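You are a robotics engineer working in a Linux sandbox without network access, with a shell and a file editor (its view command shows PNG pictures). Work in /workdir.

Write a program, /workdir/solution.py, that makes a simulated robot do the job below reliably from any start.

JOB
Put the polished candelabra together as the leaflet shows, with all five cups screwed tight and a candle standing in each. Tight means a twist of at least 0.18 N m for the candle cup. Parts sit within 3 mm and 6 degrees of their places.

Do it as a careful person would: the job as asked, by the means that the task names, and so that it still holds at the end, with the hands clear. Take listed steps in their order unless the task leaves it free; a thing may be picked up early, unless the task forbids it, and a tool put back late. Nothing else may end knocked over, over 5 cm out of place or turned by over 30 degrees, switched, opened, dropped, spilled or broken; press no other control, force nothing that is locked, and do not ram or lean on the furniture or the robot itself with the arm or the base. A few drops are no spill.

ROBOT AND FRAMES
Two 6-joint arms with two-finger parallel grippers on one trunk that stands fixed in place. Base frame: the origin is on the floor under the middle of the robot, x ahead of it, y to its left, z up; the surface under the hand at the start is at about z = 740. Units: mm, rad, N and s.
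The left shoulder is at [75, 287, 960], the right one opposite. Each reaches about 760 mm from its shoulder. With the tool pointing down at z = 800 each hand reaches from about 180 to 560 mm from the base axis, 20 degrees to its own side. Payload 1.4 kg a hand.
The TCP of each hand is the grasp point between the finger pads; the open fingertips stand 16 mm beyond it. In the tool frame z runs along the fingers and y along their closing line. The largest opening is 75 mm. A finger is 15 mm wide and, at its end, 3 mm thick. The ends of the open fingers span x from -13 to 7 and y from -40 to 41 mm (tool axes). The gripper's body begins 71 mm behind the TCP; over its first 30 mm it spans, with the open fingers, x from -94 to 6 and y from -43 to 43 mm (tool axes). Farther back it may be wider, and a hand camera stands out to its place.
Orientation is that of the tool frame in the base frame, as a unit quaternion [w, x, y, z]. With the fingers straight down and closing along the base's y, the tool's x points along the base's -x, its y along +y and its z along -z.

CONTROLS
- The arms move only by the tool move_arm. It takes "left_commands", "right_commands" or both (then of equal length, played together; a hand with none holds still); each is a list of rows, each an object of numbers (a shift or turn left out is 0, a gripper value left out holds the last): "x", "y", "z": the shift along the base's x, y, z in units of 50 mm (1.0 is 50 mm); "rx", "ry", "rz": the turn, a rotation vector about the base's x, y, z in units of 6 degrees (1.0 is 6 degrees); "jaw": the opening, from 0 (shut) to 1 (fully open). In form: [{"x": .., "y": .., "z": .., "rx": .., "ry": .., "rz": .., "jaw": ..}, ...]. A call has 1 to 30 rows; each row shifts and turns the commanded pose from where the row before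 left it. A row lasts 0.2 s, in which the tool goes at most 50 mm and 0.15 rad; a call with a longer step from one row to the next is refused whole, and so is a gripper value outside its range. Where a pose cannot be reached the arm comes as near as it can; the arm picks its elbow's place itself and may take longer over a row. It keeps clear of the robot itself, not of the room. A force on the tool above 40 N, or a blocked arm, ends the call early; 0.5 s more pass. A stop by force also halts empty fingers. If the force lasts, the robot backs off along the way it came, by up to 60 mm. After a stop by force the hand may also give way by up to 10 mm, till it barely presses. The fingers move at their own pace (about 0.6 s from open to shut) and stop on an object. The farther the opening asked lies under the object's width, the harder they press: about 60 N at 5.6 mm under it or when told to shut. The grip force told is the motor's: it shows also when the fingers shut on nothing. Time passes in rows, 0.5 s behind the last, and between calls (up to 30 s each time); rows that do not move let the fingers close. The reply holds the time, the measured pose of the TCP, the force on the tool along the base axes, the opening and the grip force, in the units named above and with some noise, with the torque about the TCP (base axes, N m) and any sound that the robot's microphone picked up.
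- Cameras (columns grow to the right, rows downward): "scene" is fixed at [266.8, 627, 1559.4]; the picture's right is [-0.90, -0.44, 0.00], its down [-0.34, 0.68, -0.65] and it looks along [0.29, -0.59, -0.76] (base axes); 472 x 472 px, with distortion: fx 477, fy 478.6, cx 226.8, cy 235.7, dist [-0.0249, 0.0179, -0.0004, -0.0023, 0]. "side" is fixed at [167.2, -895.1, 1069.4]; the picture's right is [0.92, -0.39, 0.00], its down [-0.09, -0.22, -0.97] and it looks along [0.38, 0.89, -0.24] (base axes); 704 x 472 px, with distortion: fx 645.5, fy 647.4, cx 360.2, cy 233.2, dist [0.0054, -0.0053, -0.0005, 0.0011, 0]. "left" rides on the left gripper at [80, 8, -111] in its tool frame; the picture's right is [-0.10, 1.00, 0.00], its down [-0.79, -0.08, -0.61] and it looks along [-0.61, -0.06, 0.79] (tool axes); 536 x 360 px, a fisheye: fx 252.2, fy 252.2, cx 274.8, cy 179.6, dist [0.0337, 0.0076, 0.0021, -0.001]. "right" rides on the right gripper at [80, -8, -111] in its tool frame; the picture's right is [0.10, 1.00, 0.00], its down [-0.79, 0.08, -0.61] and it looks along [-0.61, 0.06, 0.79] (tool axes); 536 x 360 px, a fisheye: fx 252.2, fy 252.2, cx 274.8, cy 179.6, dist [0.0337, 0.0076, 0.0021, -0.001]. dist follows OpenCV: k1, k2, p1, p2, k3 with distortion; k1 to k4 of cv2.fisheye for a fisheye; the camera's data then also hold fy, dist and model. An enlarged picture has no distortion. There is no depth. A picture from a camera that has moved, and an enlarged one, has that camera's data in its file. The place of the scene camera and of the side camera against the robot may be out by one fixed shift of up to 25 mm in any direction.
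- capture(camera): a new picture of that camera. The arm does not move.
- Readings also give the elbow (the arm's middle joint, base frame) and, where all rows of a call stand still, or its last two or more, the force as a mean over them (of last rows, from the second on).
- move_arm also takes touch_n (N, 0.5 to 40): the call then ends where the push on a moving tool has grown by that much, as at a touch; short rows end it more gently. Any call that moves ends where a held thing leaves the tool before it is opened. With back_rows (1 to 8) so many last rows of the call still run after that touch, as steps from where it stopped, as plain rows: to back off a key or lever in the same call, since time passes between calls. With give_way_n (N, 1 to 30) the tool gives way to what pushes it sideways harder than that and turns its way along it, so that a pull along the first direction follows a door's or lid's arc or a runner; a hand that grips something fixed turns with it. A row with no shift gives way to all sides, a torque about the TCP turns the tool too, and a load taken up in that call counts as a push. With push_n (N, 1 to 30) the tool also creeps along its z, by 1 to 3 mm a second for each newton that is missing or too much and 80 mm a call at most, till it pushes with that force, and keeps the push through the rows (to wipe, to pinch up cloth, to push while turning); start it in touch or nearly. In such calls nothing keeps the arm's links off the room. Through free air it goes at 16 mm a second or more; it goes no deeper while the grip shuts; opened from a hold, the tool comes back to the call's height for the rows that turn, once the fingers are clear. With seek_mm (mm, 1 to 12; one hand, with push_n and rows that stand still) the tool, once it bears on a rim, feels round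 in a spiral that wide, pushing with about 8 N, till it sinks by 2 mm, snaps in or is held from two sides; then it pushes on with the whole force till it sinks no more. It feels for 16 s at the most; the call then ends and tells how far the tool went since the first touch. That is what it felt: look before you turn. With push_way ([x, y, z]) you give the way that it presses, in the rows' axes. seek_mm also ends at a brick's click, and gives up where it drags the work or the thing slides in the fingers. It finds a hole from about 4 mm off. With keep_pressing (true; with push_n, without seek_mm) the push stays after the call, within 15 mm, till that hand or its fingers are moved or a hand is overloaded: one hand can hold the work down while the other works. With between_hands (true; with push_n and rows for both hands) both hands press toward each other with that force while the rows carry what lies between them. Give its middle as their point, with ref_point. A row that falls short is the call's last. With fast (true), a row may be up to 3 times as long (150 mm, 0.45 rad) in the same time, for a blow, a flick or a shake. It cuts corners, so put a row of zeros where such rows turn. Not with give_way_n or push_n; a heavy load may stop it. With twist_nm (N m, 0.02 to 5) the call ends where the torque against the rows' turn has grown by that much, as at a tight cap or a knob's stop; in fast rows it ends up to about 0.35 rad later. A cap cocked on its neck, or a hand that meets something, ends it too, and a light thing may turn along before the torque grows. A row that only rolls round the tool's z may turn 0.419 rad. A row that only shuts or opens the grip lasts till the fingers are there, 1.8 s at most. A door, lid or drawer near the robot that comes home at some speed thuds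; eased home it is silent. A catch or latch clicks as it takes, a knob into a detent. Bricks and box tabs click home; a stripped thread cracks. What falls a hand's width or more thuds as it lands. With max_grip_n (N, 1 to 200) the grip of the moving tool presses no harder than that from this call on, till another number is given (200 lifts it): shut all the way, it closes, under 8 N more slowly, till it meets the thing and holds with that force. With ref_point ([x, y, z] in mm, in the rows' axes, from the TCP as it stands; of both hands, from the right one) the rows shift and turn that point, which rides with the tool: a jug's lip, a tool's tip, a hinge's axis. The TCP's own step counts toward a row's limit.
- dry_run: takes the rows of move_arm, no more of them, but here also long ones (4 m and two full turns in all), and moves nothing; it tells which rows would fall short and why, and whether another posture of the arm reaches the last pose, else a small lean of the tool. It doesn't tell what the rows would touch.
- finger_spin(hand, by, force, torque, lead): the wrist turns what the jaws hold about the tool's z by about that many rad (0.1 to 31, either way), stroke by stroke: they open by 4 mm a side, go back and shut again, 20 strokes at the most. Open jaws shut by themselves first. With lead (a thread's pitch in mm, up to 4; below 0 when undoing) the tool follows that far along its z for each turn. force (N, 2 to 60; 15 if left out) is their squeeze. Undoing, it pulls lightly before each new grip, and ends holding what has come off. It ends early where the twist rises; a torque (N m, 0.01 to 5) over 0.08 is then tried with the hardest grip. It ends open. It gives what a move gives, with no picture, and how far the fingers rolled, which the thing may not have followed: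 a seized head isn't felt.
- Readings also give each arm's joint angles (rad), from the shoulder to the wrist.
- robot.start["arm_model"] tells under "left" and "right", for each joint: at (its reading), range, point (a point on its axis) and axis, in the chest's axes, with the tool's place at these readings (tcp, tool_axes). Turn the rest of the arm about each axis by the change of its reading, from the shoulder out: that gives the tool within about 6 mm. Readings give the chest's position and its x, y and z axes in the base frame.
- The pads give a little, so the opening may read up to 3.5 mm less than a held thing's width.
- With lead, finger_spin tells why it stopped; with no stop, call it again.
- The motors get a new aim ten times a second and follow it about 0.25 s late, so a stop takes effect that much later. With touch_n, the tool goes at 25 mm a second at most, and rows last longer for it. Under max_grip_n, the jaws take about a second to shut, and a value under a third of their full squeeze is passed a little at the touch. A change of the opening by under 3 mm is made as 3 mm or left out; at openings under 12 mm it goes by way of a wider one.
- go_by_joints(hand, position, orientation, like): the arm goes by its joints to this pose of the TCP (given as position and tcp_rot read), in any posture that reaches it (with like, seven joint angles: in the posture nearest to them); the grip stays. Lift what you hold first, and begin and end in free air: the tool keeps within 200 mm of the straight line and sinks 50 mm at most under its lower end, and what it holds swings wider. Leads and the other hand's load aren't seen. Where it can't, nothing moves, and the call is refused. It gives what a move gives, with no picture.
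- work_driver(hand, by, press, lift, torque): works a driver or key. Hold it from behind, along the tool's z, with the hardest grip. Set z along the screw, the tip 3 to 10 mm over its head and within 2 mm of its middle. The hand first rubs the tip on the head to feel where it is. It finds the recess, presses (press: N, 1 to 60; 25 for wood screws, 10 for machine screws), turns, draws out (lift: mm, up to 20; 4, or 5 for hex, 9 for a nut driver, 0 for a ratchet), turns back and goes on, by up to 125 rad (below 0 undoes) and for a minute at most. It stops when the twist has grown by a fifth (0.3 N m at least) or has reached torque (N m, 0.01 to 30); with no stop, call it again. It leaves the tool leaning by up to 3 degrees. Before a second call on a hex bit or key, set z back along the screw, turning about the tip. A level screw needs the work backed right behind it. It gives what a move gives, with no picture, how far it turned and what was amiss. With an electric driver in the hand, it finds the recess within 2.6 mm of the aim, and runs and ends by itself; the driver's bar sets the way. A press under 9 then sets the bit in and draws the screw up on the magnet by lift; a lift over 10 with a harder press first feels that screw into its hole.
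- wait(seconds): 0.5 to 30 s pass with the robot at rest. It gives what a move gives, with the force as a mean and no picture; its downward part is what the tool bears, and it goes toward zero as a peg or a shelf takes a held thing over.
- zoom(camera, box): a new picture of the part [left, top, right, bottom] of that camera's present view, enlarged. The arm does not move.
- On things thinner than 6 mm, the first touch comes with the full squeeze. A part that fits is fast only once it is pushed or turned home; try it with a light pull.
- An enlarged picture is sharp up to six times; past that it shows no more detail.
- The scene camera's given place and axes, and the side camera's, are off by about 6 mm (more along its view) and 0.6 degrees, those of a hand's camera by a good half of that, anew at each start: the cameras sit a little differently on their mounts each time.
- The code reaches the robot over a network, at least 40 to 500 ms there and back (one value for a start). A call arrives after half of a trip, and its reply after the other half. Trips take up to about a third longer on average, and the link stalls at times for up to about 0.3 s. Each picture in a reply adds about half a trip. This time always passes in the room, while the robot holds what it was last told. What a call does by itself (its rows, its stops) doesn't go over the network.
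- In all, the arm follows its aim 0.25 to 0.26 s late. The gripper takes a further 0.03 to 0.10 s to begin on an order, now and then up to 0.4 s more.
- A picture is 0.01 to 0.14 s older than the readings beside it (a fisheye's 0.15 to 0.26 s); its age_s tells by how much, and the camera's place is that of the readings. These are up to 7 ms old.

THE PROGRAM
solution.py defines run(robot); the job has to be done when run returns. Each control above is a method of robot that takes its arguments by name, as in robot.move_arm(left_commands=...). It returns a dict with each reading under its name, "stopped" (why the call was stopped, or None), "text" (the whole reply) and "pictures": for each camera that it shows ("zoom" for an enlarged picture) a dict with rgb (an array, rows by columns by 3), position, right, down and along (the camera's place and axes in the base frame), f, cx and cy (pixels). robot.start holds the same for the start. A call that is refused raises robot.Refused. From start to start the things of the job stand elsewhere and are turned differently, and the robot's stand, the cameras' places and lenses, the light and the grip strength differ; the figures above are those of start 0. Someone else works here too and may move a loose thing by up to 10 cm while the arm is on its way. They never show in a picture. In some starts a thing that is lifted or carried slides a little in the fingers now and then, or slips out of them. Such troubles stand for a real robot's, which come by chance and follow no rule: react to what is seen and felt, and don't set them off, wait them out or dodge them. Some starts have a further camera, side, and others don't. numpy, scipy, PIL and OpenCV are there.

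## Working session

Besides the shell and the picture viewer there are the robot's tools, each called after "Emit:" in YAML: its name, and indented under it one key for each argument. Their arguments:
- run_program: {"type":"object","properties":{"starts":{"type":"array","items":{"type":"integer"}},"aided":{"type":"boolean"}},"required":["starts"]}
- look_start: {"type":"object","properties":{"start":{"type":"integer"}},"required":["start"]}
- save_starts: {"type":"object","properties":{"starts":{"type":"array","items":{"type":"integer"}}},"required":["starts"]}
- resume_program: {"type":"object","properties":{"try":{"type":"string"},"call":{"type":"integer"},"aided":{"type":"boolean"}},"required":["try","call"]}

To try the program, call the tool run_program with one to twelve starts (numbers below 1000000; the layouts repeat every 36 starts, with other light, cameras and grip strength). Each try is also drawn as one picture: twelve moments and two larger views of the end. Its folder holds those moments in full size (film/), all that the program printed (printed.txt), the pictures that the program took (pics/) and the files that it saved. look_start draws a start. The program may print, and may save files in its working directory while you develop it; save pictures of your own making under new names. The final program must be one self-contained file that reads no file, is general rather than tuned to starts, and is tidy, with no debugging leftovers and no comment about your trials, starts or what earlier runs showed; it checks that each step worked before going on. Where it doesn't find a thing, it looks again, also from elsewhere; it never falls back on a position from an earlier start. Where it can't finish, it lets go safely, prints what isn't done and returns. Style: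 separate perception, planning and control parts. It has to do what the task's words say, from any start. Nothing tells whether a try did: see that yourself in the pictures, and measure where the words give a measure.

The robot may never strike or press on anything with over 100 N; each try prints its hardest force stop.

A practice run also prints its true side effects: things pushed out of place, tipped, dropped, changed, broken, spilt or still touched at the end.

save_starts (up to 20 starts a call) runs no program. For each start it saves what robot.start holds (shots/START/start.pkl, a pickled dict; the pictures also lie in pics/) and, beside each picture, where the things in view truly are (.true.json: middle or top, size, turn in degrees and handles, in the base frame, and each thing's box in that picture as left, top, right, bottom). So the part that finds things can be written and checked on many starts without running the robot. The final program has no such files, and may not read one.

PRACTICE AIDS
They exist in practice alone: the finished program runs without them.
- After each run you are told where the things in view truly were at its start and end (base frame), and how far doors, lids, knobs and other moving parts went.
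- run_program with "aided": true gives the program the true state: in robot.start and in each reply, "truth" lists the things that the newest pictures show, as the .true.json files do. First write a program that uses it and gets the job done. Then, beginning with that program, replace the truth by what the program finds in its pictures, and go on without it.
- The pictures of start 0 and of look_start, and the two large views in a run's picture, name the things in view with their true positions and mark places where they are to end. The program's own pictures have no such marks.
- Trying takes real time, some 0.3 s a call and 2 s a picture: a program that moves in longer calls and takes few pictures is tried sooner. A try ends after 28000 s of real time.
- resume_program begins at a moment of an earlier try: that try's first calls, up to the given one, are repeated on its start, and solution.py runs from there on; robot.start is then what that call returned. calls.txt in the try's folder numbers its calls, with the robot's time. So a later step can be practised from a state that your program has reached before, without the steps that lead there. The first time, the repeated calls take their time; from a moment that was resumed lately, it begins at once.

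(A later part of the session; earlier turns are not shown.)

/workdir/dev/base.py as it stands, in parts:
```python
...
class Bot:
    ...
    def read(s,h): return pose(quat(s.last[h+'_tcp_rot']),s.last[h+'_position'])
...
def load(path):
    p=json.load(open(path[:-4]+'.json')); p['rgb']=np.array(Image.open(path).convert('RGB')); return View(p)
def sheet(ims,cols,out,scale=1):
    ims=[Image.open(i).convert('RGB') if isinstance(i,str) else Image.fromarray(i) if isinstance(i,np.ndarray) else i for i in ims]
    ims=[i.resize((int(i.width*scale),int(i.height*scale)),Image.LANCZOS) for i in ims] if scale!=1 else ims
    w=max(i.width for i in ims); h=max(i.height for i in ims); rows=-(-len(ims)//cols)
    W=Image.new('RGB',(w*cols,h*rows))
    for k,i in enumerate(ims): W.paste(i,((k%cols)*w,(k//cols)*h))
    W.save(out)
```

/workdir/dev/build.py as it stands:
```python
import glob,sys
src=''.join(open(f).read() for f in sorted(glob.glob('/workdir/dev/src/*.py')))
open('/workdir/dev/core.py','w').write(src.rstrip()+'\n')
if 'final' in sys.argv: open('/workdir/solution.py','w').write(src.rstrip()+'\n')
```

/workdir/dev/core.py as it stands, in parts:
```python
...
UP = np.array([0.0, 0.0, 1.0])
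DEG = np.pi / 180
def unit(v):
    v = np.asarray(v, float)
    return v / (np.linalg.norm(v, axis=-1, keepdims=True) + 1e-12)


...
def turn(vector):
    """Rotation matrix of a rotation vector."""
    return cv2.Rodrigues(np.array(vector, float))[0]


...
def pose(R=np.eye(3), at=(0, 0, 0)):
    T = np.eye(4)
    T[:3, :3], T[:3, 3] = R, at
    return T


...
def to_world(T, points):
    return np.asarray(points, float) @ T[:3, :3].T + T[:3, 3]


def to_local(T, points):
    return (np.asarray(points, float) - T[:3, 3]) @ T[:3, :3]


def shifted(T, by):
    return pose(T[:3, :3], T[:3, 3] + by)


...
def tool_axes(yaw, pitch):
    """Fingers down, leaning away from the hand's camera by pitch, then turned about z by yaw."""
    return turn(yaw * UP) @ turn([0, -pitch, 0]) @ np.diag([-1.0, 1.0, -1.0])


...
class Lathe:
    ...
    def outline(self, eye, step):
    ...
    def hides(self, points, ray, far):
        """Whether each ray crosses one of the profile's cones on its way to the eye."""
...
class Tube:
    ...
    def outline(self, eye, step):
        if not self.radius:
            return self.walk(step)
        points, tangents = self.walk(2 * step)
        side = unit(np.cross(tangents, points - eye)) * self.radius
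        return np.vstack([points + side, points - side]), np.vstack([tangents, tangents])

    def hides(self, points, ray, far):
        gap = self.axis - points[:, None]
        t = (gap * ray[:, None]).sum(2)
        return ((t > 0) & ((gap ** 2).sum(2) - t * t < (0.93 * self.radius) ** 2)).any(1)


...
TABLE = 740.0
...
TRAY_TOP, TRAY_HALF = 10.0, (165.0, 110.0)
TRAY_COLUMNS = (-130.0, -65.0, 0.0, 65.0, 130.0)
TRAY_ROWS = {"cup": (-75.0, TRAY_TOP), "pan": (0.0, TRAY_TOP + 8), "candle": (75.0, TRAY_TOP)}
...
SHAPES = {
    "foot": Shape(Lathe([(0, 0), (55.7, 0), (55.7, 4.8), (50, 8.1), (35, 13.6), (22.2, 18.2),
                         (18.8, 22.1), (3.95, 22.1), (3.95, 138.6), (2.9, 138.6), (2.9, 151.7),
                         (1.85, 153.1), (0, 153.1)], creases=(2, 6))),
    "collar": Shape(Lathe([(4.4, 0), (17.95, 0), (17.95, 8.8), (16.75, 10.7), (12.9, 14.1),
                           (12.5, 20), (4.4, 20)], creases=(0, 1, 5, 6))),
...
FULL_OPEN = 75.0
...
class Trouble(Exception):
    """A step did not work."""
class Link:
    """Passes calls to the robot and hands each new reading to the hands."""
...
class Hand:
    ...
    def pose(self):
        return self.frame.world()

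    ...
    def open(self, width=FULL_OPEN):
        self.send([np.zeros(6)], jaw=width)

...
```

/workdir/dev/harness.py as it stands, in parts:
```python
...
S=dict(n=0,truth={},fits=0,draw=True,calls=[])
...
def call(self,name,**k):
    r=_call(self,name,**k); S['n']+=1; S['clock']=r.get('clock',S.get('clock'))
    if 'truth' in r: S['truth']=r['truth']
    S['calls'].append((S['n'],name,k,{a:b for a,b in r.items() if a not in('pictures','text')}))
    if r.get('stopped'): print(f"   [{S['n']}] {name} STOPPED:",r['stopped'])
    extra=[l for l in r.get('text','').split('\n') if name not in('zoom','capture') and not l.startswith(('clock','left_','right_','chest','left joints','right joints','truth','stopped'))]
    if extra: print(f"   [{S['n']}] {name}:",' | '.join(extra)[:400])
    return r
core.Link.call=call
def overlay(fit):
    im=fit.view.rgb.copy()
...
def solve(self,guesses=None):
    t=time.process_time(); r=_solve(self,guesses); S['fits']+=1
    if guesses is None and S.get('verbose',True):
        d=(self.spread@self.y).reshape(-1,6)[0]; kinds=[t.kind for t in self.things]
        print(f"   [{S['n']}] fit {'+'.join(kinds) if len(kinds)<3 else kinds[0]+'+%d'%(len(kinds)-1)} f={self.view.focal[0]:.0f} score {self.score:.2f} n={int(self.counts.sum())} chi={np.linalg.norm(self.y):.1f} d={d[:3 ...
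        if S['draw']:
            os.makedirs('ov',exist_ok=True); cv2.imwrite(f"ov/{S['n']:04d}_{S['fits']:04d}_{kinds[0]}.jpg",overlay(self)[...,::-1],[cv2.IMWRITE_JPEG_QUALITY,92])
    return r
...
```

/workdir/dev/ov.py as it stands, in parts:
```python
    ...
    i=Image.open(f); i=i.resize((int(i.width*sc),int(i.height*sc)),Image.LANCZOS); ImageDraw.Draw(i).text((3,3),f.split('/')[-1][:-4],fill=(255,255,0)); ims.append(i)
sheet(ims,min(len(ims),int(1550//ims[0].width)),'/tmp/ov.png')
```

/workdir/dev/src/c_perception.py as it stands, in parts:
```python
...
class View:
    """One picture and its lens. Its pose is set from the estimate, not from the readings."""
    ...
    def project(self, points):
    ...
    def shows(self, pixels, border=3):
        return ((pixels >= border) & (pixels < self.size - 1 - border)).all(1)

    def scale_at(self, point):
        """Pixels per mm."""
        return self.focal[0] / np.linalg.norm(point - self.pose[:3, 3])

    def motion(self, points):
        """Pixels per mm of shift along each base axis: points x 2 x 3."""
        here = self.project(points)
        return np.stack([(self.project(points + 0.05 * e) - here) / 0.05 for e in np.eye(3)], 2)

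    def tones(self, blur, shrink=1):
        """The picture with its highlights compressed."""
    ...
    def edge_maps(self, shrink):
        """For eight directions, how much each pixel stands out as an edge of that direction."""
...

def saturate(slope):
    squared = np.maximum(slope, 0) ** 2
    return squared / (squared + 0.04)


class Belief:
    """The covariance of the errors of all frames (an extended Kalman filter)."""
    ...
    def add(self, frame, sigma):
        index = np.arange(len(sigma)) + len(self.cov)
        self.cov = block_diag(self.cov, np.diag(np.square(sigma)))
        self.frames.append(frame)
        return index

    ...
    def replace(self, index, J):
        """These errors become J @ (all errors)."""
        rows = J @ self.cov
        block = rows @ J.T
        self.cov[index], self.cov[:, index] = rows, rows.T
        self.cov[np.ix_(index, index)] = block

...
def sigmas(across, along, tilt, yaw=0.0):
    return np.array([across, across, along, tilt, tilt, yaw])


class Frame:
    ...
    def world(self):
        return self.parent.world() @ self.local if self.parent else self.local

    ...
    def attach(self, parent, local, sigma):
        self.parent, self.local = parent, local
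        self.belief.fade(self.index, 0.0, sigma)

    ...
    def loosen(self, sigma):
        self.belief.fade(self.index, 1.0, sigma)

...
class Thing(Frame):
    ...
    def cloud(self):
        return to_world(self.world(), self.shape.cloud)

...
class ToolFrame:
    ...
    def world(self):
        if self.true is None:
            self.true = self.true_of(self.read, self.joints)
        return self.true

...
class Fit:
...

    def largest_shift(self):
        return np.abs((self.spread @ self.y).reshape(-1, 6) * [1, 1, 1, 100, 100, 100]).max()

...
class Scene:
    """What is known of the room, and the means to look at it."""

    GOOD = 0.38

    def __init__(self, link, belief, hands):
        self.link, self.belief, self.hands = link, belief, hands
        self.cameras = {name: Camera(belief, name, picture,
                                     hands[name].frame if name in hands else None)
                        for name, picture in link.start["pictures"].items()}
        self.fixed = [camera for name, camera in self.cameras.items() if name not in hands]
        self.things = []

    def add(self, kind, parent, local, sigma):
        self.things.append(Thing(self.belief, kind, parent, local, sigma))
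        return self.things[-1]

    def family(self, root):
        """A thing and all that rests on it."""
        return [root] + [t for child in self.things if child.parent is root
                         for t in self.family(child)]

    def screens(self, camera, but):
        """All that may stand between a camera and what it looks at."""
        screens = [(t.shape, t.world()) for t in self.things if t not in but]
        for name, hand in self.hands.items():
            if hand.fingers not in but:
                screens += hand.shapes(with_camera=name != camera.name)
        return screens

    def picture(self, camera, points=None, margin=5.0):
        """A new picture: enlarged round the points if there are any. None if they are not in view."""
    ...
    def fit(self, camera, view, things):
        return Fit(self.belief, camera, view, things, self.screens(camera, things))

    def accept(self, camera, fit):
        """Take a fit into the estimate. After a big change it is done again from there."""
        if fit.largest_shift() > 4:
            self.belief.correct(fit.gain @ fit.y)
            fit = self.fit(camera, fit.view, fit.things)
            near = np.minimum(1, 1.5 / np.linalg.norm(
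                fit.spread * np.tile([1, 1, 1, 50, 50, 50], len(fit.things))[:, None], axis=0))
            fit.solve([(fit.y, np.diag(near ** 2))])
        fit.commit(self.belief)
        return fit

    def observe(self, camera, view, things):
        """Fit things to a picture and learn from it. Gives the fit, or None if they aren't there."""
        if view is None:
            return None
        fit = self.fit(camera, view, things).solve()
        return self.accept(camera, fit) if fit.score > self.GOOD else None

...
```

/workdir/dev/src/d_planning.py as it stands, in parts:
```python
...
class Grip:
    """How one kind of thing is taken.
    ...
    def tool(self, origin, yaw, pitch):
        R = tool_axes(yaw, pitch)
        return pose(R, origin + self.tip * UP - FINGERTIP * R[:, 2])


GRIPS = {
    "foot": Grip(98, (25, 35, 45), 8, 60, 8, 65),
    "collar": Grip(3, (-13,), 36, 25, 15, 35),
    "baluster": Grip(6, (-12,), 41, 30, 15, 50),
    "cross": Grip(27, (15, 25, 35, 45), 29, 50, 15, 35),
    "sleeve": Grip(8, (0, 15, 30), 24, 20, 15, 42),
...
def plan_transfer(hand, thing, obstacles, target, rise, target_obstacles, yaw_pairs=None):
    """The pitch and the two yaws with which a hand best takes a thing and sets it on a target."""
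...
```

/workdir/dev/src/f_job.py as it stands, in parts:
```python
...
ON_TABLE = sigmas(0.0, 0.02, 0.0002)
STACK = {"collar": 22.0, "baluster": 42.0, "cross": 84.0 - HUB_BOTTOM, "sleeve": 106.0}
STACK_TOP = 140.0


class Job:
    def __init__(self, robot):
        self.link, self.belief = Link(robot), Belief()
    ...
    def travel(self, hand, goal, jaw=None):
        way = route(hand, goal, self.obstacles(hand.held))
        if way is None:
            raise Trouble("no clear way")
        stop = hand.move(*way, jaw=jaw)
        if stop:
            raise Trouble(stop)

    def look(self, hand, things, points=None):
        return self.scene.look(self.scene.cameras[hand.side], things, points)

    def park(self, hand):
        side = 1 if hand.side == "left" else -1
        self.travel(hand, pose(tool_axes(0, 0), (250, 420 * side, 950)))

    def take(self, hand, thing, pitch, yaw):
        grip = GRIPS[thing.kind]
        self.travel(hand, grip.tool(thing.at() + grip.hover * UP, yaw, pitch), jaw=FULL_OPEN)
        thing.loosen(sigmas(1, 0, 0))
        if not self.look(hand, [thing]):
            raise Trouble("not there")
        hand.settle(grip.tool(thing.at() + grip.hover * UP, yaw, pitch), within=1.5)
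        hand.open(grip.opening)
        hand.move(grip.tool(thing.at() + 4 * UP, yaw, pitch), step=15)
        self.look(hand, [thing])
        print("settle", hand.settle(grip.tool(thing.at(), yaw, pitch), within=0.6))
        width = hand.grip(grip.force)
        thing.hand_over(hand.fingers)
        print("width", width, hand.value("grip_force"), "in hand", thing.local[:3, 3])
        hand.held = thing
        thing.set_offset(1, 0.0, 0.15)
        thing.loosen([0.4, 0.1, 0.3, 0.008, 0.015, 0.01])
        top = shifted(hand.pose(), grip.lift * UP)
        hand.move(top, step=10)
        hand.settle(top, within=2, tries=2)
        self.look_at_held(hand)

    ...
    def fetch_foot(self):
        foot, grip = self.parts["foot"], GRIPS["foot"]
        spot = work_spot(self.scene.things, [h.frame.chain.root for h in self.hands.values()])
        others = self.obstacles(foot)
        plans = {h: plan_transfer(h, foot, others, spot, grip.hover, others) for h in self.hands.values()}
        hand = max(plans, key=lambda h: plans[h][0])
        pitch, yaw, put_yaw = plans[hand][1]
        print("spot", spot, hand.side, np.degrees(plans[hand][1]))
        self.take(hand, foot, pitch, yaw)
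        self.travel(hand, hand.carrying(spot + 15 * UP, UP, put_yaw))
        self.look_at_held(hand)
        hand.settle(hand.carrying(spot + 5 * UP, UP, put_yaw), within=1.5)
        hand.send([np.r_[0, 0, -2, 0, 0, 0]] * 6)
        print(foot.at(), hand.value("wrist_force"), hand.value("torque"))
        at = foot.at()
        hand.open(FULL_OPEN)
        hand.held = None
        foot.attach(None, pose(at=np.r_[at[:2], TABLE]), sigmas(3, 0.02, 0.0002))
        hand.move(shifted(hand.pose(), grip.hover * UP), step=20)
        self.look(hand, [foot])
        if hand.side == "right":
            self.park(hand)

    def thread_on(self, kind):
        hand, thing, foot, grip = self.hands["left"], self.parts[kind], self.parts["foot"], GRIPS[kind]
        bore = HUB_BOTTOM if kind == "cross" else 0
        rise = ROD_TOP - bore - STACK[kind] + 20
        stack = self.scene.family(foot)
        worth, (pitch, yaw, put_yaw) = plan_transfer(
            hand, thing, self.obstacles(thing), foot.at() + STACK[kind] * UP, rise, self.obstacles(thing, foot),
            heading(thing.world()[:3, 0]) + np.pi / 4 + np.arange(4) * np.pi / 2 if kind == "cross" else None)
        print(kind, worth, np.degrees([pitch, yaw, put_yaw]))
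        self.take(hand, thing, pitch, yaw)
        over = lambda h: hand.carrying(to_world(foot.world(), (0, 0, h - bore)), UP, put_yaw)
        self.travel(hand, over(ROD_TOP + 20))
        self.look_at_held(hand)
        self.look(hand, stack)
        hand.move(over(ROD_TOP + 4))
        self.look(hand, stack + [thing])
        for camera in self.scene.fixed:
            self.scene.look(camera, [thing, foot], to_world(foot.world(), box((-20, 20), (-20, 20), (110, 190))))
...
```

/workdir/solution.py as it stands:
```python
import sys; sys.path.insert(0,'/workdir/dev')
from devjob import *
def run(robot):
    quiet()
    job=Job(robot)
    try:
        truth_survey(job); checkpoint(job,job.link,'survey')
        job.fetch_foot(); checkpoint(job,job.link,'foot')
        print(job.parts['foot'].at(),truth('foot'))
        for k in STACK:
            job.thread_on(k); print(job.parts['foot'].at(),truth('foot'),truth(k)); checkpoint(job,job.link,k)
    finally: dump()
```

```bash
cd /workdir && python3 - <<'EOF'
p='/workdir/dev/src/c_perception.py'; s=open(p).read()
s=s.replace('''def saturate(slope):''','''class Search:
    """Scores every place of a grid on the table as the place of a thing in one picture."""

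    STEP = 3.0

    def __init__(self, view, xs, ys):
        self.view = view
        self.grid = np.stack(np.meshgrid(np.arange(*xs, self.STEP), np.arange(*ys, self.STEP),
                                         [TABLE], indexing="ij"), -1)[:, :, 0]
        places = self.grid.reshape(-1, 3)
        pixels = view.project(places)
        self.seen = np.flatnonzero(view.shows(pixels))
        scale = view.scale_at(places[self.seen].mean(0) if len(self.seen) else places[0])
        self.shrink = int(np.clip(scale * self.STEP / 2, 1, 5))
        self.edges = np.array([cv2.dilate(m, np.ones((3, 3))) for m in view.edge_maps(self.shrink)])
        red, green, blue = np.log(view.tones(0.8, self.shrink)).transpose(2, 0, 1) * 2
        cells = self.cells(pixels[self.seen]) if len(self.seen) else (0, 0)
        warm, reddish = (tint - np.median(tint[cells]) for tint in (red - blue, red - green))
        self.wax = np.clip((reddish - 0.6) / 0.4, 0, 1)
        self.brass = np.clip((warm - 0.15) / 0.45, 0, 1) * (1 - 0.5 * self.wax)

    def cells(self, pixels):
        x, y = np.moveaxis(np.round((pixels + 0.5) / self.shrink - 0.5).astype(int), -1, 0)
        return np.clip(y, 0, self.edges.shape[1] - 1), np.clip(x, 0, self.edges.shape[2] - 1)

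    def evidence(self, kind, T):
        """For each place: the share of the outline on edges and of the body on its colour."""
        view, shape, places = self.view, SHAPES[kind], self.grid.reshape(-1, 3)
        body = to_world(T, shape.cloud[np.linspace(0, len(shape.cloud) - 1, 41).astype(int)])
        patches = np.unique(places[self.seen, :2] // 70, axis=0, return_inverse=True)[1].ravel()
        score = np.zeros(len(places))
        for patch in np.unique(patches):
            members = self.seen[patches == patch]
            middle = places[members].mean(0)
            eye = to_local(shifted(T, middle), view.pose[:3, 3])
            points, tangents = shape.outline(eye, shape.radius / 10)
            shown = np.flatnonzero(~shape.hides(points, eye))
            shown = shown[np.linspace(0, len(shown) - 1, min(len(shown), 80)).astype(int)]
            points, tangents = to_world(T, points[shown]), tangents[shown] @ T[:3, :3].T
            along = np.einsum("nij,nj->ni", view.motion(points + middle), tangents)
            ways = np.round(np.arctan2(along[:, 0], -along[:, 1]) * 8 / np.pi).astype(int) % 8
            pixels = view.project((np.vstack([points, body]) + places[members, None]).reshape(-1, 3))
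            inside = view.shows(pixels).reshape(len(members), -1)
            y, x = self.cells(pixels.reshape(len(members), -1, 2))
            n, colour = len(points), self.wax if kind == "candle" else self.brass
            score[members] = ((self.edges[ways, y[:, :n], x[:, :n]] * inside[:, :n]).mean(1)
                              + 0.4 * (colour[y[:, n:], x[:, n:]] * inside[:, n:]).mean(1))
        return score.reshape(self.grid.shape[:2]).astype(np.float32)

    def peaks(self, maps, poses, count):
        """The best few poses, no two at the same place; each map belongs to one of the poses."""
        best, which = np.max(maps, axis=0), np.argmax(maps, axis=0)
        tops = np.argwhere((best >= cv2.dilate(best, np.ones((9, 9)))) & (best > 0.25))
        tops = tops[np.argsort(-best[tuple(tops.T)])[:count]]
        return [(best[i, j], shifted(poses[which[i, j]], self.grid[i, j])) for i, j in tops]

    def standing(self, kind, level=0.0, count=4):
        yaws = np.arange(0, 90, 5) * DEG if kind == "cross" else [0.0]
        poses = [pose(turn(yaw * UP), level * UP) for yaw in yaws]
        return self.peaks([self.evidence(kind, T) for T in poses], poses, count)

    def tray(self, count=2):
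        """The tray is known by its three rows of five."""
        rows = [(row, cv2.dilate(self.evidence(kind, pose(at=level * UP)), np.ones((2, 2))))
                for kind, (row, level) in TRAY_ROWS.items()]
        poses = [pose(turn(yaw * UP)) for yaw in np.arange(0, 360, 2) * DEG]
        maps = [sum(cv2.warpAffine(score, np.c_[np.eye(2), -to_world(T, (column, row, 0))[1::-1] / self.STEP],
                                   score.shape[::-1])
                    for row, score in rows for column in TRAY_COLUMNS) / 15 for T in poses]
        return self.peaks(maps, poses, count)


def saturate(slope):''')
open(p,'w').write(s)
EOF
python3 dev/build.py; cat > /tmp/t10.py <<'EOF'
import sys; sys.path.insert(0,'/workdir/dev')
from harness import *
import json,glob,prof0
def truthW(s):
    th={}
    for f in glob.glob(f'/workdir/shots/{s}/pics/*.true.json'):
        for t in json.load(open(f))['things']: th[t['name'],tuple(t['centre'])]=t
    return prof0.world(sorted(th.values(),key=lambda t:-t['centre'][1]))
if __name__=='__main__':
  for s in range(int(sys.argv[1]),int(sys.argv[2])):
    st=pickle.load(open(f'/workdir/shots/{s}/start.pkl','rb')); W=truthW(s); line=f'{s:2d}'; t0=time.time()
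    for cam,kinds,ys in(('left',('foot','cross','baluster','collar','sleeve'),(-150,480)),('right',('tray',),(-600,60))):
        se=Search(View(st['pictures'][cam]),(200,750),ys)
        for k in kinds:
            pk=se.tray() if k=='tray' else se.standing(k,count=6)
            d=[np.linalg.norm(T[:2,3]-W[k][1][:2,3]) for _,T in pk]; i=int(np.argmin(d)) if d else -1
            line+=f' | {k[:4]} '+(f'#{i} {pk[i][0]:.2f} (top other {max([v for j,(v,_) in enumerate(pk) if j!=i]+[0]):.2f}) d{d[i]:.0f}' if d else 'none')
    print(line,f'{time.time()-t0:.0f}s',np.round(st['left_position']),np.round(st['right_position']))
EOF
(python3 /tmp/t10.py 0 9 > /tmp/a.txt & python3 /tmp/t10.py 9 18 > /tmp/b.txt; wait; cat /tmp/a.txt /tmp/b.txt | sed 's/(top other //g')
```

```text
 0 | foot #0 0.88 0.77) d17 | cros #4 0.57 0.69) d427 | balu #0 1.08 0.99) d11 | coll #0 1.10 0.98) d8 | slee #3 0.88 1.09) d10 | tray #0 0.73 0.54) d26 17s [ 260.   87. 1010.] [ 247. -481. 1026.]
 1 | foot #0 0.91 0.76) d9 | cros #5 0.49 0.71) d260 | balu #4 0.86 1.00) d158 | coll #1 0.89 0.95) d12 | slee #1 0.91 1.14) d12 | tray #0 0.64 0.51) d21 16s [323.  82. 961.] [ 244. -482. 1024.]
 2 | foot #0 0.93 0.76) d14 | cros #0 0.77 0.77) d435 | balu #3 0.95 0.98) d77 | coll #0 1.14 1.02) d17 | slee #2 1.01 1.09) d26 | tray #0 0.70 0.68) d8 16s [314. 115. 994.] [ 254. -471.  959.]
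 3 | foot #0 0.92 0.68) d4 | cros #2 0.56 0.64) d288 | balu #0 0.87 0.85) d15 | coll #0 1.08 0.91) d9 | slee #1 0.94 1.03) d14 | tray #0 0.45 0.44) d24 15s [324.  85. 961.] [ 248. -479.  961.]
 4 | foot #0 0.94 0.75) d19 | cros #5 0.55 0.68) d413 | balu #1 0.93 1.02) d13 | coll #0 0.92 0.92) d7 | slee #0 1.05 0.97) d21 | tray #0 0.47 0.42) d22 15s [322.  89. 961.] [ 249. -478.  960.]
 5 | foot #0 0.93 0.71) d11 | cros #5 0.52 0.65) d277 | balu #2 0.96 0.97) d12 | coll #0 1.08 0.97) d0 | slee #2 1.01 1.10) d13 | tray #0 0.83 0.79) d9 16s [324.  86. 961.] [ 298. -553.  961.]
 6 | foot #0 0.94 0.81) d5 | cros #4 0.67 0.79) d433 | balu #0 0.98 0.96) d5 | coll #3 0.89 0.97) d4 | slee #3 0.91 1.07) d277 | tray #0 0.73 0.68) d24 15s [320.  94. 961.] [ 248. -476.  960.]
 7 | foot #0 0.95 0.80) d18 | cros #4 0.71 0.82) d411 | balu #0 1.08 0.96) d8 | coll #0 1.13 1.06) d12 | slee #2 1.09 1.10) d66 | tray #0 0.82 0.74) d9 14s [310. 124. 961.] [ 254. -471.  997.]
 8 | foot #0 0.75 0.60) d40 | cros #4 0.51 0.56) d284 | balu #1 0.94 0.96) d35 | coll #0 1.10 0.98) d34 | slee #0 1.13 1.04) d31 | tray #0 0.65 0.62) d15 15s [266.  57. 962.] [ 272. -578.  961.]
 9 | foot #0 0.94 0.77) d23 | cros #3 0.67 0.70) d385 | balu #5 0.90 1.01) d20 | coll #0 1.08 1.04) d24 | slee #3 1.01 1.13) d29 | tray #0 0.86 0.79) d7 16s [315. 105. 962.] [ 349. -186.  961.]
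10 | foot #0 0.86 0.74) d23 | cros #5 0.60 0.65) d404 | balu #1 0.89 0.92) d30 | coll #0 1.06 0.87) d27 | slee #1 0.98 1.09) d40 | tray #0 0.84 0.67) d5 16s [320.  96. 961.] [ 248. -479. 1025.]
11 | foot #0 0.88 0.58) d16 | cros #0 0.70 0.56) d37 | balu #0 0.95 0.89) d10 | coll #0 1.06 1.06) d22 | slee #1 0.99 1.01) d26 | tray #0 0.47 0.42) d21 15s [318. 102. 961.] [ 240. -485. 1022.]
12 | foot #0 0.81 0.47) d8 | cros #5 0.48 0.58) d228 | balu #2 0.87 0.91) d4 | coll #0 1.11 0.93) d4 | slee #1 1.00 1.07) d3 | tray #0 0.63 0.52) d12 14s [324.  84. 961.] [ 230. -500.  961.]
13 | foot #0 0.78 0.75) d30 | cros #5 0.69 0.82) d435 | balu #0 1.01 0.96) d12 | coll #0 1.09 1.02) d21 | slee #4 0.90 1.10) d16 | tray #0 0.92 0.75) d5 15s [318.  97. 962.] [ 348. -188.  961.]
14 | foot #0 0.93 0.76) d15 | cros #5 0.68 0.77) d385 | balu #2 0.92 0.98) d12 | coll #0 1.08 1.02) d10 | slee #3 0.93 1.14) d15 | tray #0 0.99 0.83) d8 16s [ 257.   95. 1024.] [ 338. -205.  961.]
15 | foot #1 0.76 0.82) d14 | cros #4 0.56 0.70) d323 | balu #1 0.94 1.01) d13 | coll #0 1.07 1.01) d13 | slee #3 0.88 1.09) d22 | tray #0 0.61 0.53) d27 15s [310. 123. 961.] [ 245. -480.  990.]
16 | foot #0 0.91 0.77) d20 | cros #3 0.68 0.70) d393 | balu #4 0.94 0.97) d73 | coll #0 1.07 1.01) d13 | slee #3 0.93 1.10) d14 | tray #0 0.91 0.77) d2 15s [ 260.   82. 1010.] [ 372. -257.  961.]
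17 | foot #0 0.85 0.75) d30 | cros #4 0.67 0.76) d374 | balu #4 0.89 0.92) d60 | coll #0 1.04 1.02) d20 | slee #2 0.99 1.15) d200 | tray #0 0.68 0.67) d30 15s [312. 116. 999.] [ 243. -483. 1005.]
```

```bash
cd /workdir && cat > /tmp/t11.py <<'EOF'
import sys; sys.path.insert(0,'/workdir/dev'); sys.path.insert(0,'/tmp')
from harness import *
from base import sheet
ims=[]
for s in (1,6,17):
    st=pickle.load(open(f'/workdir/shots/{s}/start.pkl','rb')); v=View(st['pictures']['left']); se=Search(v,(200,750),(-150,480)); im=v.rgb.copy()
    for k,c in(('cross',(255,0,255)),('baluster',(0,255,255))):
        for sc,T in se.standing(k,count=3):
            p=v.project(to_world(T,SHAPES[k].centre))[0].astype(int); cv2.circle(im,tuple(p),3,c,-1)
    g=lambda a:np.repeat((np.clip(a,0,1)*255).astype(np.uint8)[...,None],3,2)
    ims+=[im,g(se.brass),g(se.edges.max(0))]
sheet(ims,3,'/tmp/ov.png',0.95)
EOF
python3 /tmp/t11.py
```

```text
(no output)
```

View /tmp/ov.png

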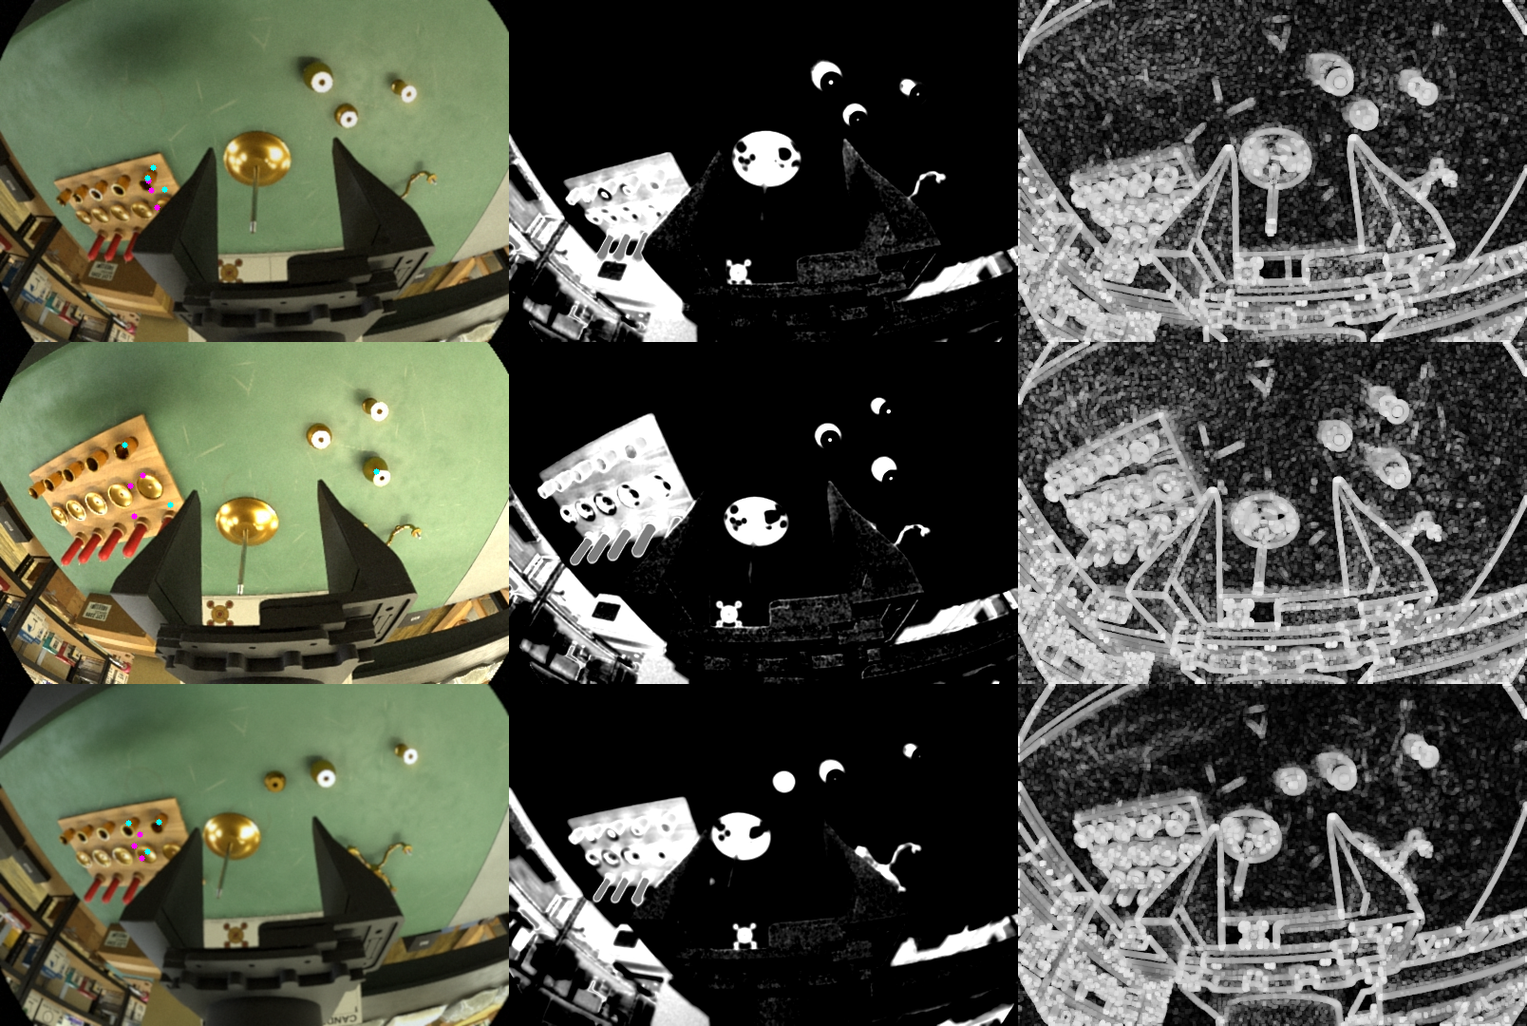

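```bash
cd /workdir && python3 - <<'EOF'
p='/workdir/dev/src/c_perception.py'; s=open(p).read()
a=s.index('class Search:'); b=s.index('def saturate(slope):')
s=s[:a]+'''class Search:
    """Scores the places of a grid on the table as places of a thing in one picture."""

    STEP = 3.0

    def __init__(self, view, screens, low, high):
        self.view = view
        xs, ys = (np.arange(a, b, self.STEP) for a, b in zip(low, high))
        self.grid = np.stack(np.meshgrid(xs, ys, [TABLE], indexing="ij"), -1)[:, :, 0]
        self.shrink = int(np.clip(view.scale_at(self.grid.mean((0, 1))) * self.STEP / 2, 1, 5))
        self.open = self.uncovered(screens)
        self.edges = self.open * [cv2.dilate(edges, np.ones((3, 3)))
                                  for edges in view.edge_maps(self.shrink)]
        red, green, blue = np.log(view.tones(0.8, self.shrink)).transpose(2, 0, 1) * 2
        warm, reddish = (tint - self.table_tint(tint) for tint in (red - blue, red - green))
        self.wax = np.clip((reddish - 0.7) / 0.4, 0, 1) * self.open
        self.alien = (2 * np.clip(np.maximum(warm / 0.4, reddish / 0.2) - 0.4, 0, 1) - 1) * self.open

    def uncovered(self, screens):
        """1 where no known thing shows in the picture, else 0."""
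        view = self.view
        image = np.ones(view.tones(0.8, self.shrink).shape[:2], np.float32)
        for shape, T in screens:
            for solid in shape.solids:
                points = to_world(T, solid.cloud)
                if to_local(view.pose, points)[:, 2].min() > 1:
                    pixels = np.clip(view.project(points) / self.shrink, -4000, 4000).astype(np.int32)
                    if isinstance(solid, Block):
                        cv2.fillConvexPoly(image, cv2.convexHull(pixels), 0)
                    else:
                        size = int(3 * view.scale_at(points[0]) / self.shrink) + 1
                        for pixel in pixels.tolist():
                            cv2.circle(image, pixel, size, 0, -1)
        return image

    def table_tint(self, tint):
        """The table is the least warm of what covers much of the grid."""
        values = self.read(np.where(self.open > 0, tint, np.nan), self.grid[::3, ::3], np.nan)
        return np.nanpercentile(values, 25) if np.isfinite(values).any() else 0.0

    def read(self, image, points, outside=0.0, ways=None):
        pixels = self.view.project(points.reshape(-1, 3))
        shown = self.view.shows(pixels, 3 + self.shrink)
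        x, y = (pixels * shown[:, None] / self.shrink + 0.5 / self.shrink).astype(int).T.reshape(
            2, *points.shape[:-1])
        return np.where(shown.reshape(x.shape), image[y, x] if ways is None else image[ways, y, x],
                        outside)

    def evidence(self, kind, T):
        """For each place: the outline lies on edges, and the body stands out from the table."""
        shape, places = SHAPES[kind], self.grid.reshape(-1, 3)
        body = to_world(T, some(shape.cloud, 41))
        colour = 2 * self.wax if kind == "candle" else self.alien
        likely = np.flatnonzero(self.read(colour, body[::5] + places[:, None]).mean(1) > -0.2 + 0.5 * (kind != "cross"))
        patches = np.unique(places[likely, :2] // 60, axis=0, return_inverse=True)[1].ravel()
        score = np.zeros(len(places), np.float32)
        for patch in np.unique(patches):
            members = likely[patches == patch]
            at, middle = places[members, None], places[members].mean(0)
            eye = to_local(shifted(T, middle), self.view.pose[:3, 3])
            points, tangents = shape.outline(eye, shape.radius / 10)
            shown = some(np.flatnonzero(~shape.hides(points, eye)), 80)
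            points, tangents = points[shown], tangents[shown]
            aside = 4 * unit(np.cross(tangents, points - eye))
            ring = np.vstack([points + aside, points - aside])
            ring = ring[~shape.hides(ring + 200 * unit(ring - eye), eye)]
            along = np.einsum("nij,nj->ni", self.view.motion(to_world(T, points) + middle),
                              tangents @ T[:3, :3].T)
            ways = np.round(np.arctan2(along[:, 0], -along[:, 1]) * 8 / np.pi).astype(int) % 8
            score[members] = (0.5 * self.read(self.edges, to_world(T, points) + at, ways=ways).mean(1)
                              + 0.3 * self.read(colour, body + at).mean(1)
                              - 0.3 * self.read(colour, to_world(T, ring) + at).mean(1))
        return score.reshape(self.grid.shape[:2])

    def peaks(self, maps, poses, count):
        """The best few poses, no two at the same place; each map belongs to one of the poses."""
        best, which = np.max(maps, axis=0), np.argmax(maps, axis=0)
        tops = np.argwhere((best >= cv2.dilate(best, np.ones((9, 9)))) & (best > 0.3))
        tops = tops[np.argsort(-best[tuple(tops.T)])[:count]]
        return [(best[i, j], shifted(poses[which[i, j]], self.grid[i, j])) for i, j in tops]

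    def standing(self, kind, level=0.0, count=3):
        yaws = np.arange(0, 90, 5) * DEG if kind == "cross" else [0.0]
        poses = [pose(turn(yaw * UP), level * UP) for yaw in yaws]
        return self.peaks([self.evidence(kind, T) for T in poses], poses, count)

    def tray(self, count=2):
        """The tray is a board that stands out from the table, with a row of candles."""
        board = self.read(self.alien, self.grid + TRAY_TOP * UP).astype(np.float32)
        candles = cv2.dilate(self.evidence("candle", pose(at=TRAY_TOP * UP)), np.ones((3, 3)))
        rim = np.array([(x, y) for x in np.linspace(-1, 1, 7) for y in np.linspace(-1, 1, 5)
                        if max(abs(x), abs(y)) == 1])
        probes = ([(board, 0.3 / len(rim), at) for at in rim * (np.array(TRAY_HALF) - 9)]
                  + [(board, -0.3 / len(rim), at) for at in rim * (np.array(TRAY_HALF) + 9)]
                  + [(candles, 0.1, (column, TRAY_ROWS["candle"][0])) for column in TRAY_COLUMNS])
        poses = [pose(turn(yaw * UP)) for yaw in np.arange(0, 360, 2) * DEG]
        maps = [sum(weight * cv2.warpAffine(image, np.c_[np.eye(2), (T[:2, :2] @ at)[::-1] / -self.STEP],
                                            image.shape[::-1]) for image, weight, at in probes)
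                for T in poses]
        return self.peaks(maps, poses, count)


def some(items, count):
    """At most so many of the items, evenly spread."""
    return items[np.linspace(0, len(items) - 1, min(len(items), count)).astype(int)]


'''+s[b:]
s=s.replace('''            fit = self.fit(camera, fit.view, fit.things)
            near = np.minimum(1, 1.5 / np.linalg.norm(
                fit.spread * np.tile([1, 1, 1, 50, 50, 50], len(fit.things))[:, None], axis=0))
            fit.solve([(fit.y, np.diag(near ** 2))])
''','''            fit = self.fit(camera, fit.view, fit.things).solve_near(1.5)
''')
s=s.replace('''    def largest_shift(self):''','''    def solve_near(self, within):
        """Solve, searching only about so many mm round the present estimate."""
        size = np.tile([1, 1, 1, 50, 50, 50], len(self.things))[:, None]
        moved = np.abs(self.spread * size).max(0)
        return self.solve([(self.y, np.diag(np.minimum(1, within / moved) ** 2))])

    def largest_shift(self):''')
s=s.rstrip('\n')+'''

    def search(self, camera, view, but, low, high):
        view.pose = camera.world()
        return Search(view, self.screens(camera, but), low, high)

    def identify(self, camera, thing, candidates):
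        """Look closely at each pose proposed for a thing; take the best, if it is there at all."""
        before = thing.parent, thing.local
        sigma = sigmas(40, 0.02, 0.0002, 0.2 * (thing.kind in ("cross", "tray")))
        best = (self.SURE, None, None)
        for worth, T in candidates:
            thing.attach(None, T, sigma)
            view = self.picture(camera, thing.cloud(), 12) if worth > 0.7 * candidates[0][0] else None
            if view is not None:
                score = self.fit(camera, view, self.family(thing)).solve_near(2.5).score
                best = max(best, (score, T, view), key=lambda entry: entry[0])
        if best[1] is None:
            thing.attach(*before, sigma)
            return False
        thing.attach(None, best[1], sigma)
        self.accept(camera, self.fit(camera, best[2], self.family(thing)).solve_near(2.5))
        return True


'''
s=s.replace("    GOOD = 0.38\n","    GOOD, SURE = 0.38, 0.5\n")
open(p,'w').write(s)
p='/workdir/dev/harness.py'; s=open(p).read()
s=s.replace("if guesses is None and S.get('verbose',True):","if S.get('verbose',True):")
s=s.replace("    if 'truth' in r: S['truth']=r['truth']\n","""    if 'truth' in r:
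        S['truth']=r['truth']; old=S.setdefault('seen',{}); held=[h.held.kind for h in self.hands if h.held]
        for t in r['truth']:
            kd=t['name'].split()[-1]
            if kd in('pan','candle'): continue
            if kd in old and kd not in held and old[kd][1] and np.linalg.norm(np.subtract(t['centre'],old[kd][0]))>4: print(f"   [{S['n']}] TRUTH {kd} moved",old[kd][0],t['centre'],'tilt',t['tilt'])
            old[kd]=(t['centre'],kd not in held)
""")
open(p,'w').write(s)
p='/tmp/t10.py'; s=open(p).read()
s=s.replace("""for cam,kinds,ys in(('left',('foot','cross','baluster','collar','sleeve'),(-150,480)),('right',('tray',),(-600,60))):
        se=Search(View(st['pictures'][cam]),(200,750),ys)""","""class R: start=st
    link=Link(R); B=Belief(); hands={h:Hand(link,B,h) for h in('left','right')}; sc=Scene(link,B,hands)
    for cam,kinds,ys in(('left',('foot','cross','baluster','collar','sleeve'),(-150,480)),('right',('tray',),(-600,60))):
        cam=sys.argv[3] if len(sys.argv)>3 else cam
        se=sc.search(sc.cameras[cam],View(st['pictures'][cam]),[],(200,ys[0]),(750,ys[1]))""")
open(p,'w').write(s)
EOF
python3 dev/build.py;(python3 /tmp/t10.py 0 12 > /tmp/a.txt & python3 /tmp/t10.py 0 12 scene > /tmp/b.txt; wait; cat /tmp/a.txt /tmp/b.txt | sed 's/(top other //g; s/\[.*//')
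```

```text
 0 | foot #0 0.68 0.31) d20 | cros #0 0.31 0.00) d228 | balu #0 0.84 0.77) d7 | coll #0 0.89 0.63) d5 | slee #0 0.69 0.65) d10 | tray #0 0.54 0.36) d28 12s 
 1 | foot #0 0.79 0.34) d10 | cros none | balu #0 0.69 0.58) d10 | coll #0 0.69 0.53) d13 | slee #0 0.65 0.49) d12 | tray #0 0.42 0.33) d25 10s 
 2 | foot #0 0.66 0.34) d13 | cros #1 0.32 0.34) d204 | balu #1 0.68 0.73) d18 | coll #0 0.93 0.55) d17 | slee #0 0.68 0.66) d24 | tray #0 0.40 0.00) d11 10s 
 3 | foot #0 0.73 0.31) d7 | cros #0 0.35 0.31) d237 | balu #1 0.72 0.73) d12 | coll #0 0.90 0.58) d9 | slee #1 0.58 0.63) d18 | tray #0 0.33 0.00) d21 10s 
 4 | foot #0 0.81 0.38) d22 | cros none | balu #0 0.75 0.60) d13 | coll #0 0.73 0.51) d6 | slee #0 0.83 0.52) d23 | tray #0 0.39 0.00) d25 10s 
 5 | foot #0 0.67 0.39) d10 | cros #0 0.31 0.00) d232 | balu #0 0.81 0.77) d10 | coll #0 0.90 0.53) d0 | slee #0 0.78 0.62) d13 | tray #0 0.43 0.35) d12 11s 
 6 | foot #0 0.71 0.34) d3 | cros #1 0.32 0.33) d223 | balu #0 0.80 0.54) d5 | coll #0 0.68 0.51) d4 | slee #0 0.56 0.50) d2 | tray #0 0.60 0.41) d30 10s 
 7 | foot #0 0.69 0.35) d17 | cros #0 0.31 0.00) d214 | balu #0 0.89 0.71) d5 | coll #0 0.91 0.75) d9 | slee #0 0.73 0.69) d11 | tray #0 0.50 0.34) d9 12s 
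 8 | foot #0 0.58 0.33) d43 | cros #0 0.32 0.00) d221 | balu #0 0.77 0.68) d35 | coll #0 0.85 0.68) d34 | slee #0 0.88 0.61) d31 | tray #0 0.47 0.32) d12 11s 
 9 | foot #0 0.81 0.36) d25 | cros #0 0.30 0.00) d204 | balu #0 0.76 0.68) d20 | coll #0 0.87 0.55) d24 | slee #0 0.82 0.62) d29 | tray #0 0.59 0.47) d10 12s 
10 | foot #0 0.56 0.32) d21 | cros #0 0.31 0.00) d282 | balu #1 0.70 0.73) d30 | coll #0 0.88 0.53) d27 | slee #0 0.76 0.70) d39 | tray #0 0.62 0.34) d11 8s 
11 | foot #0 0.73 0.00) d16 | cros #0 0.38 0.00) d40 | balu #0 0.83 0.63) d10 | coll #0 0.90 0.74) d22 | slee #0 0.85 0.61) d26 | tray #0 0.32 0.00) d18 8s 
 0 | foot #0 0.78 0.39) d21 | cros #0 0.75 0.33) d19 | balu #0 0.88 0.76) d23 | coll #0 0.90 0.73) d24 | slee #0 0.91 0.63) d22 | tray #0 0.68 0.53) d21 9s 
 1 | foot #0 0.82 0.35) d5 | cros #0 0.88 0.33) d5 | balu #0 0.86 0.76) d6 | coll #0 0.90 0.80) d4 | slee #0 0.91 0.72) d5 | tray #0 0.93 0.68) d3 10s 
 2 | foot #0 0.71 0.38) d19 | cros #0 0.72 0.36) d26 | balu #0 0.95 0.66) d30 | coll #0 0.93 0.71) d31 | slee #0 0.88 0.62) d33 | tray #0 0.90 0.71) d13 9s 
 3 | foot #0 0.82 0.40) d30 | cros #0 0.84 0.33) d28 | balu #0 0.88 0.66) d37 | coll #0 0.88 0.71) d38 | slee #0 0.92 0.63) d31 | tray #0 0.83 0.64) d32 10s 
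 4 | foot #0 0.83 0.41) d12 | cros #0 0.75 0.34) d17 | balu #0 0.91 0.69) d21 | coll #0 0.92 0.71) d18 | slee #0 0.92 0.63) d21 | tray #0 0.98 0.68) d9 9s 
 5 | foot #0 0.61 0.38) d48 | cros #1 0.38 0.74) d58 | balu #0 0.76 0.65) d66 | coll #0 0.93 0.61) d53 | slee #5 0.54 0.70) d10 | tray #1 0.60 0.76) d28 10s 
 6 | foot #0 0.83 0.37) d9 | cros #0 0.79 0.34) d6 | balu #0 0.91 0.63) d6 | coll #0 0.90 0.72) d10 | slee #0 0.93 0.62) d8 | tray #0 0.86 0.59) d13 8s 
 7 | foot #0 0.81 0.40) d29 | cros #0 0.74 0.36) d39 | balu #0 0.89 0.62) d40 | coll #0 0.88 0.73) d38 | slee #0 0.88 0.65) d40 | tray #0 0.93 0.69) d27 10s 
 8 | foot #0 0.69 0.00) d26 | cros #0 0.81 0.34) d20 | balu #0 0.91 0.82) d26 | coll #0 0.91 0.75) d27 | slee #0 0.94 0.67) d24 | tray #0 0.77 0.64) d30 9s 
 9 | foot #0 0.86 0.38) d15 | cros #0 0.82 0.35) d16 | balu #0 0.90 0.66) d15 | coll #0 0.90 0.72) d15 | slee #0 0.91 0.67) d18 | tray #0 0.98 0.67) d11 11s 
10 | foot #0 0.79 0.39) d7 | cros #0 0.71 0.35) d17 | balu #0 0.89 0.64) d11 | coll #0 0.89 0.70) d11 | slee #0 0.86 0.64) d16 | tray #0 0.92 0.69) d4 9s 
11 | foot #0 0.78 0.33) d33 | cros #0 0.84 0.36) d24 | balu #0 0.89 0.67) d34 | coll #0 0.91 0.72) d30 | slee #0 0.94 0.62) d27 | tray #1 0.55 0.69) d29 8s 
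```

```bash
cd /workdir && python3 - <<'EOF'
p='/workdir/dev/src/f_job.py'; s=open(p).read()
s=s.replace('''STACK_TOP = 140.0
''','''STACK_TOP = 140.0
TABLE_AREA = ((170, -650), (780, 520))
# Places to look at the table from, for the left hand: x, y, z, and yaw and pitch in degrees.
VIEWPOINTS = [(310, 250, 950, 0, 25), (320, 170, 950, -50, 15), (330, 330, 935, 25, 10)]
''')
s=s.replace('''    def take(self, hand, thing, pitch, yaw):
        grip = GRIPS[thing.kind]
        self.travel(hand, grip.tool(thing.at() + grip.hover * UP, yaw, pitch), jaw=FULL_OPEN)
        thing.loosen(sigmas(1, 0, 0))
        if not self.look(hand, [thing]):
            raise Trouble("not there")
''','''    def viewpoints(self, hand):
        """Move a hand to one place after another to look at the table from."""
        side = 1 if hand.side == "left" else -1
        for x, y, z, yaw, pitch in VIEWPOINTS:
            self.travel(hand, pose(tool_axes(side * yaw * DEG, pitch * DEG), (x, side * y, z)))
            yield self.scene.cameras[hand.side]

    def survey(self):
        """Find all things. Seeing them from several places also tells how each arm is off."""
        scene = self.scene
        wanted = {"right": ["tray"], "left": ["foot", "cross", "baluster", "collar", "sleeve"]}
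        for side, kinds in wanted.items():
            hand = self.hands[side]
            self.look(hand, [hand.fingers])
            for camera in self.viewpoints(hand):
                self.discover(camera, kinds)
            self.park(hand)
        for camera in scene.fixed:
            self.discover(camera, wanted["right"] + wanted["left"])
        missing = [kind for kinds in wanted.values() for kind in kinds if kind not in self.parts]
        if missing:
            raise Trouble(f"cannot find {missing}")

    def discover(self, camera, kinds):
        """Fit the known things to a new picture, and search it for the kinds still missing."""
        scene, view = self.scene, self.scene.picture(camera)
        if scene.things:
            scene.observe(camera, view, list(scene.things))
        for kind in kinds:
            if kind in self.parts:
                scene.look(camera, scene.family(self.parts[kind]))
                continue
            search = scene.search(camera, view, [], *TABLE_AREA)
            thing = scene.add(kind, None, pose(), ON_TABLE)
            if kind == "tray":
                for row, (y, z) in TRAY_ROWS.items():
                    for x in TRAY_COLUMNS:
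                        scene.add(row, thing, pose(at=(x, y, z)), sigmas(0.4, 0.05, 0.004))
            if scene.identify(camera, thing, search.tray() if kind == "tray" else search.standing(kind)):
                self.parts[kind] = thing
            else:
                scene.remove(thing)

    def find_again(self, hand, thing):
        """Search for a thing that is not where it was: nearby first, then from other places."""
        scene, centre = self.scene, thing.at()[:2]

        def cameras():
            for camera in [scene.cameras[hand.side]] + scene.fixed:
                yield camera, (centre - 150, centre + 150)
            for camera in self.viewpoints(hand):
                yield camera, TABLE_AREA
            self.park(hand)
            for camera in scene.fixed:
                yield camera, TABLE_AREA

        for camera, area in cameras():
            search = scene.search(camera, scene.picture(camera), [thing], *area)
            if scene.identify(camera, thing, search.standing(thing.kind)):
                return
        raise Trouble(f"cannot find the {thing.kind}")

    def approach(self, hand, thing, plan):
        """Bring a hand over a thing and see it there. plan() gives the pitch and the yaws."""
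        grip = GRIPS[thing.kind]
        for _ in range(4):
            pitch, yaw, put_yaw = plan()
            print(thing.kind, hand.side, np.degrees([pitch, yaw, put_yaw]))
            self.travel(hand, grip.tool(thing.at() + grip.hover * UP, yaw, pitch), jaw=FULL_OPEN)
            thing.loosen(sigmas(1, 0, 0))
            fit = self.look(hand, [thing])
            if fit and fit.score > Scene.SURE:
                return pitch, yaw, put_yaw
            self.find_again(hand, thing)
        raise Trouble(f"cannot get at the {thing.kind}")

    def take(self, hand, thing, pitch, yaw):
        grip = GRIPS[thing.kind]
''')
s=s.replace('''        pitch, yaw, put_yaw = plans[hand][1]
        print("spot", spot, hand.side, np.degrees(plans[hand][1]))
''','''        pitch, yaw, put_yaw = self.approach(hand, foot, lambda: plan_transfer(hand, foot, others, spot, grip.hover, others)[1])
''')
s=s.replace('''        worth, (pitch, yaw, put_yaw) = plan_transfer(''','''        pitch, yaw, put_yaw = self.approach(hand, thing, lambda: plan_transfer(''')
s=s.replace('''if kind == "cross" else None)
        print(kind, worth, np.degrees([pitch, yaw, put_yaw]))
''','''if kind == "cross" else None)[1])
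''')
open(p,'w').write(s)
p='/workdir/dev/src/c_perception.py'; s=open(p).read()
s=s.replace('''    def family(self, root):''','''    def remove(self, thing):
        family = self.family(thing)
        self.things = [t for t in self.things if t not in family]

    def family(self, root):''')
open(p,'w').write(s)
p='/workdir/dev/src/d_planning.py'; s=open(p).read()
s=s.replace('Grip(98, (25, 35, 45),','Grip(98, (25, 35, 45, 55),')
open(p,'w').write(s)
EOF
sed -i 's/truth_survey(job)/job.survey(); print({k:t.at() for k,t in job.parts.items()})/' solution.py; python3 dev/build.py
```

```text
(no output)
```

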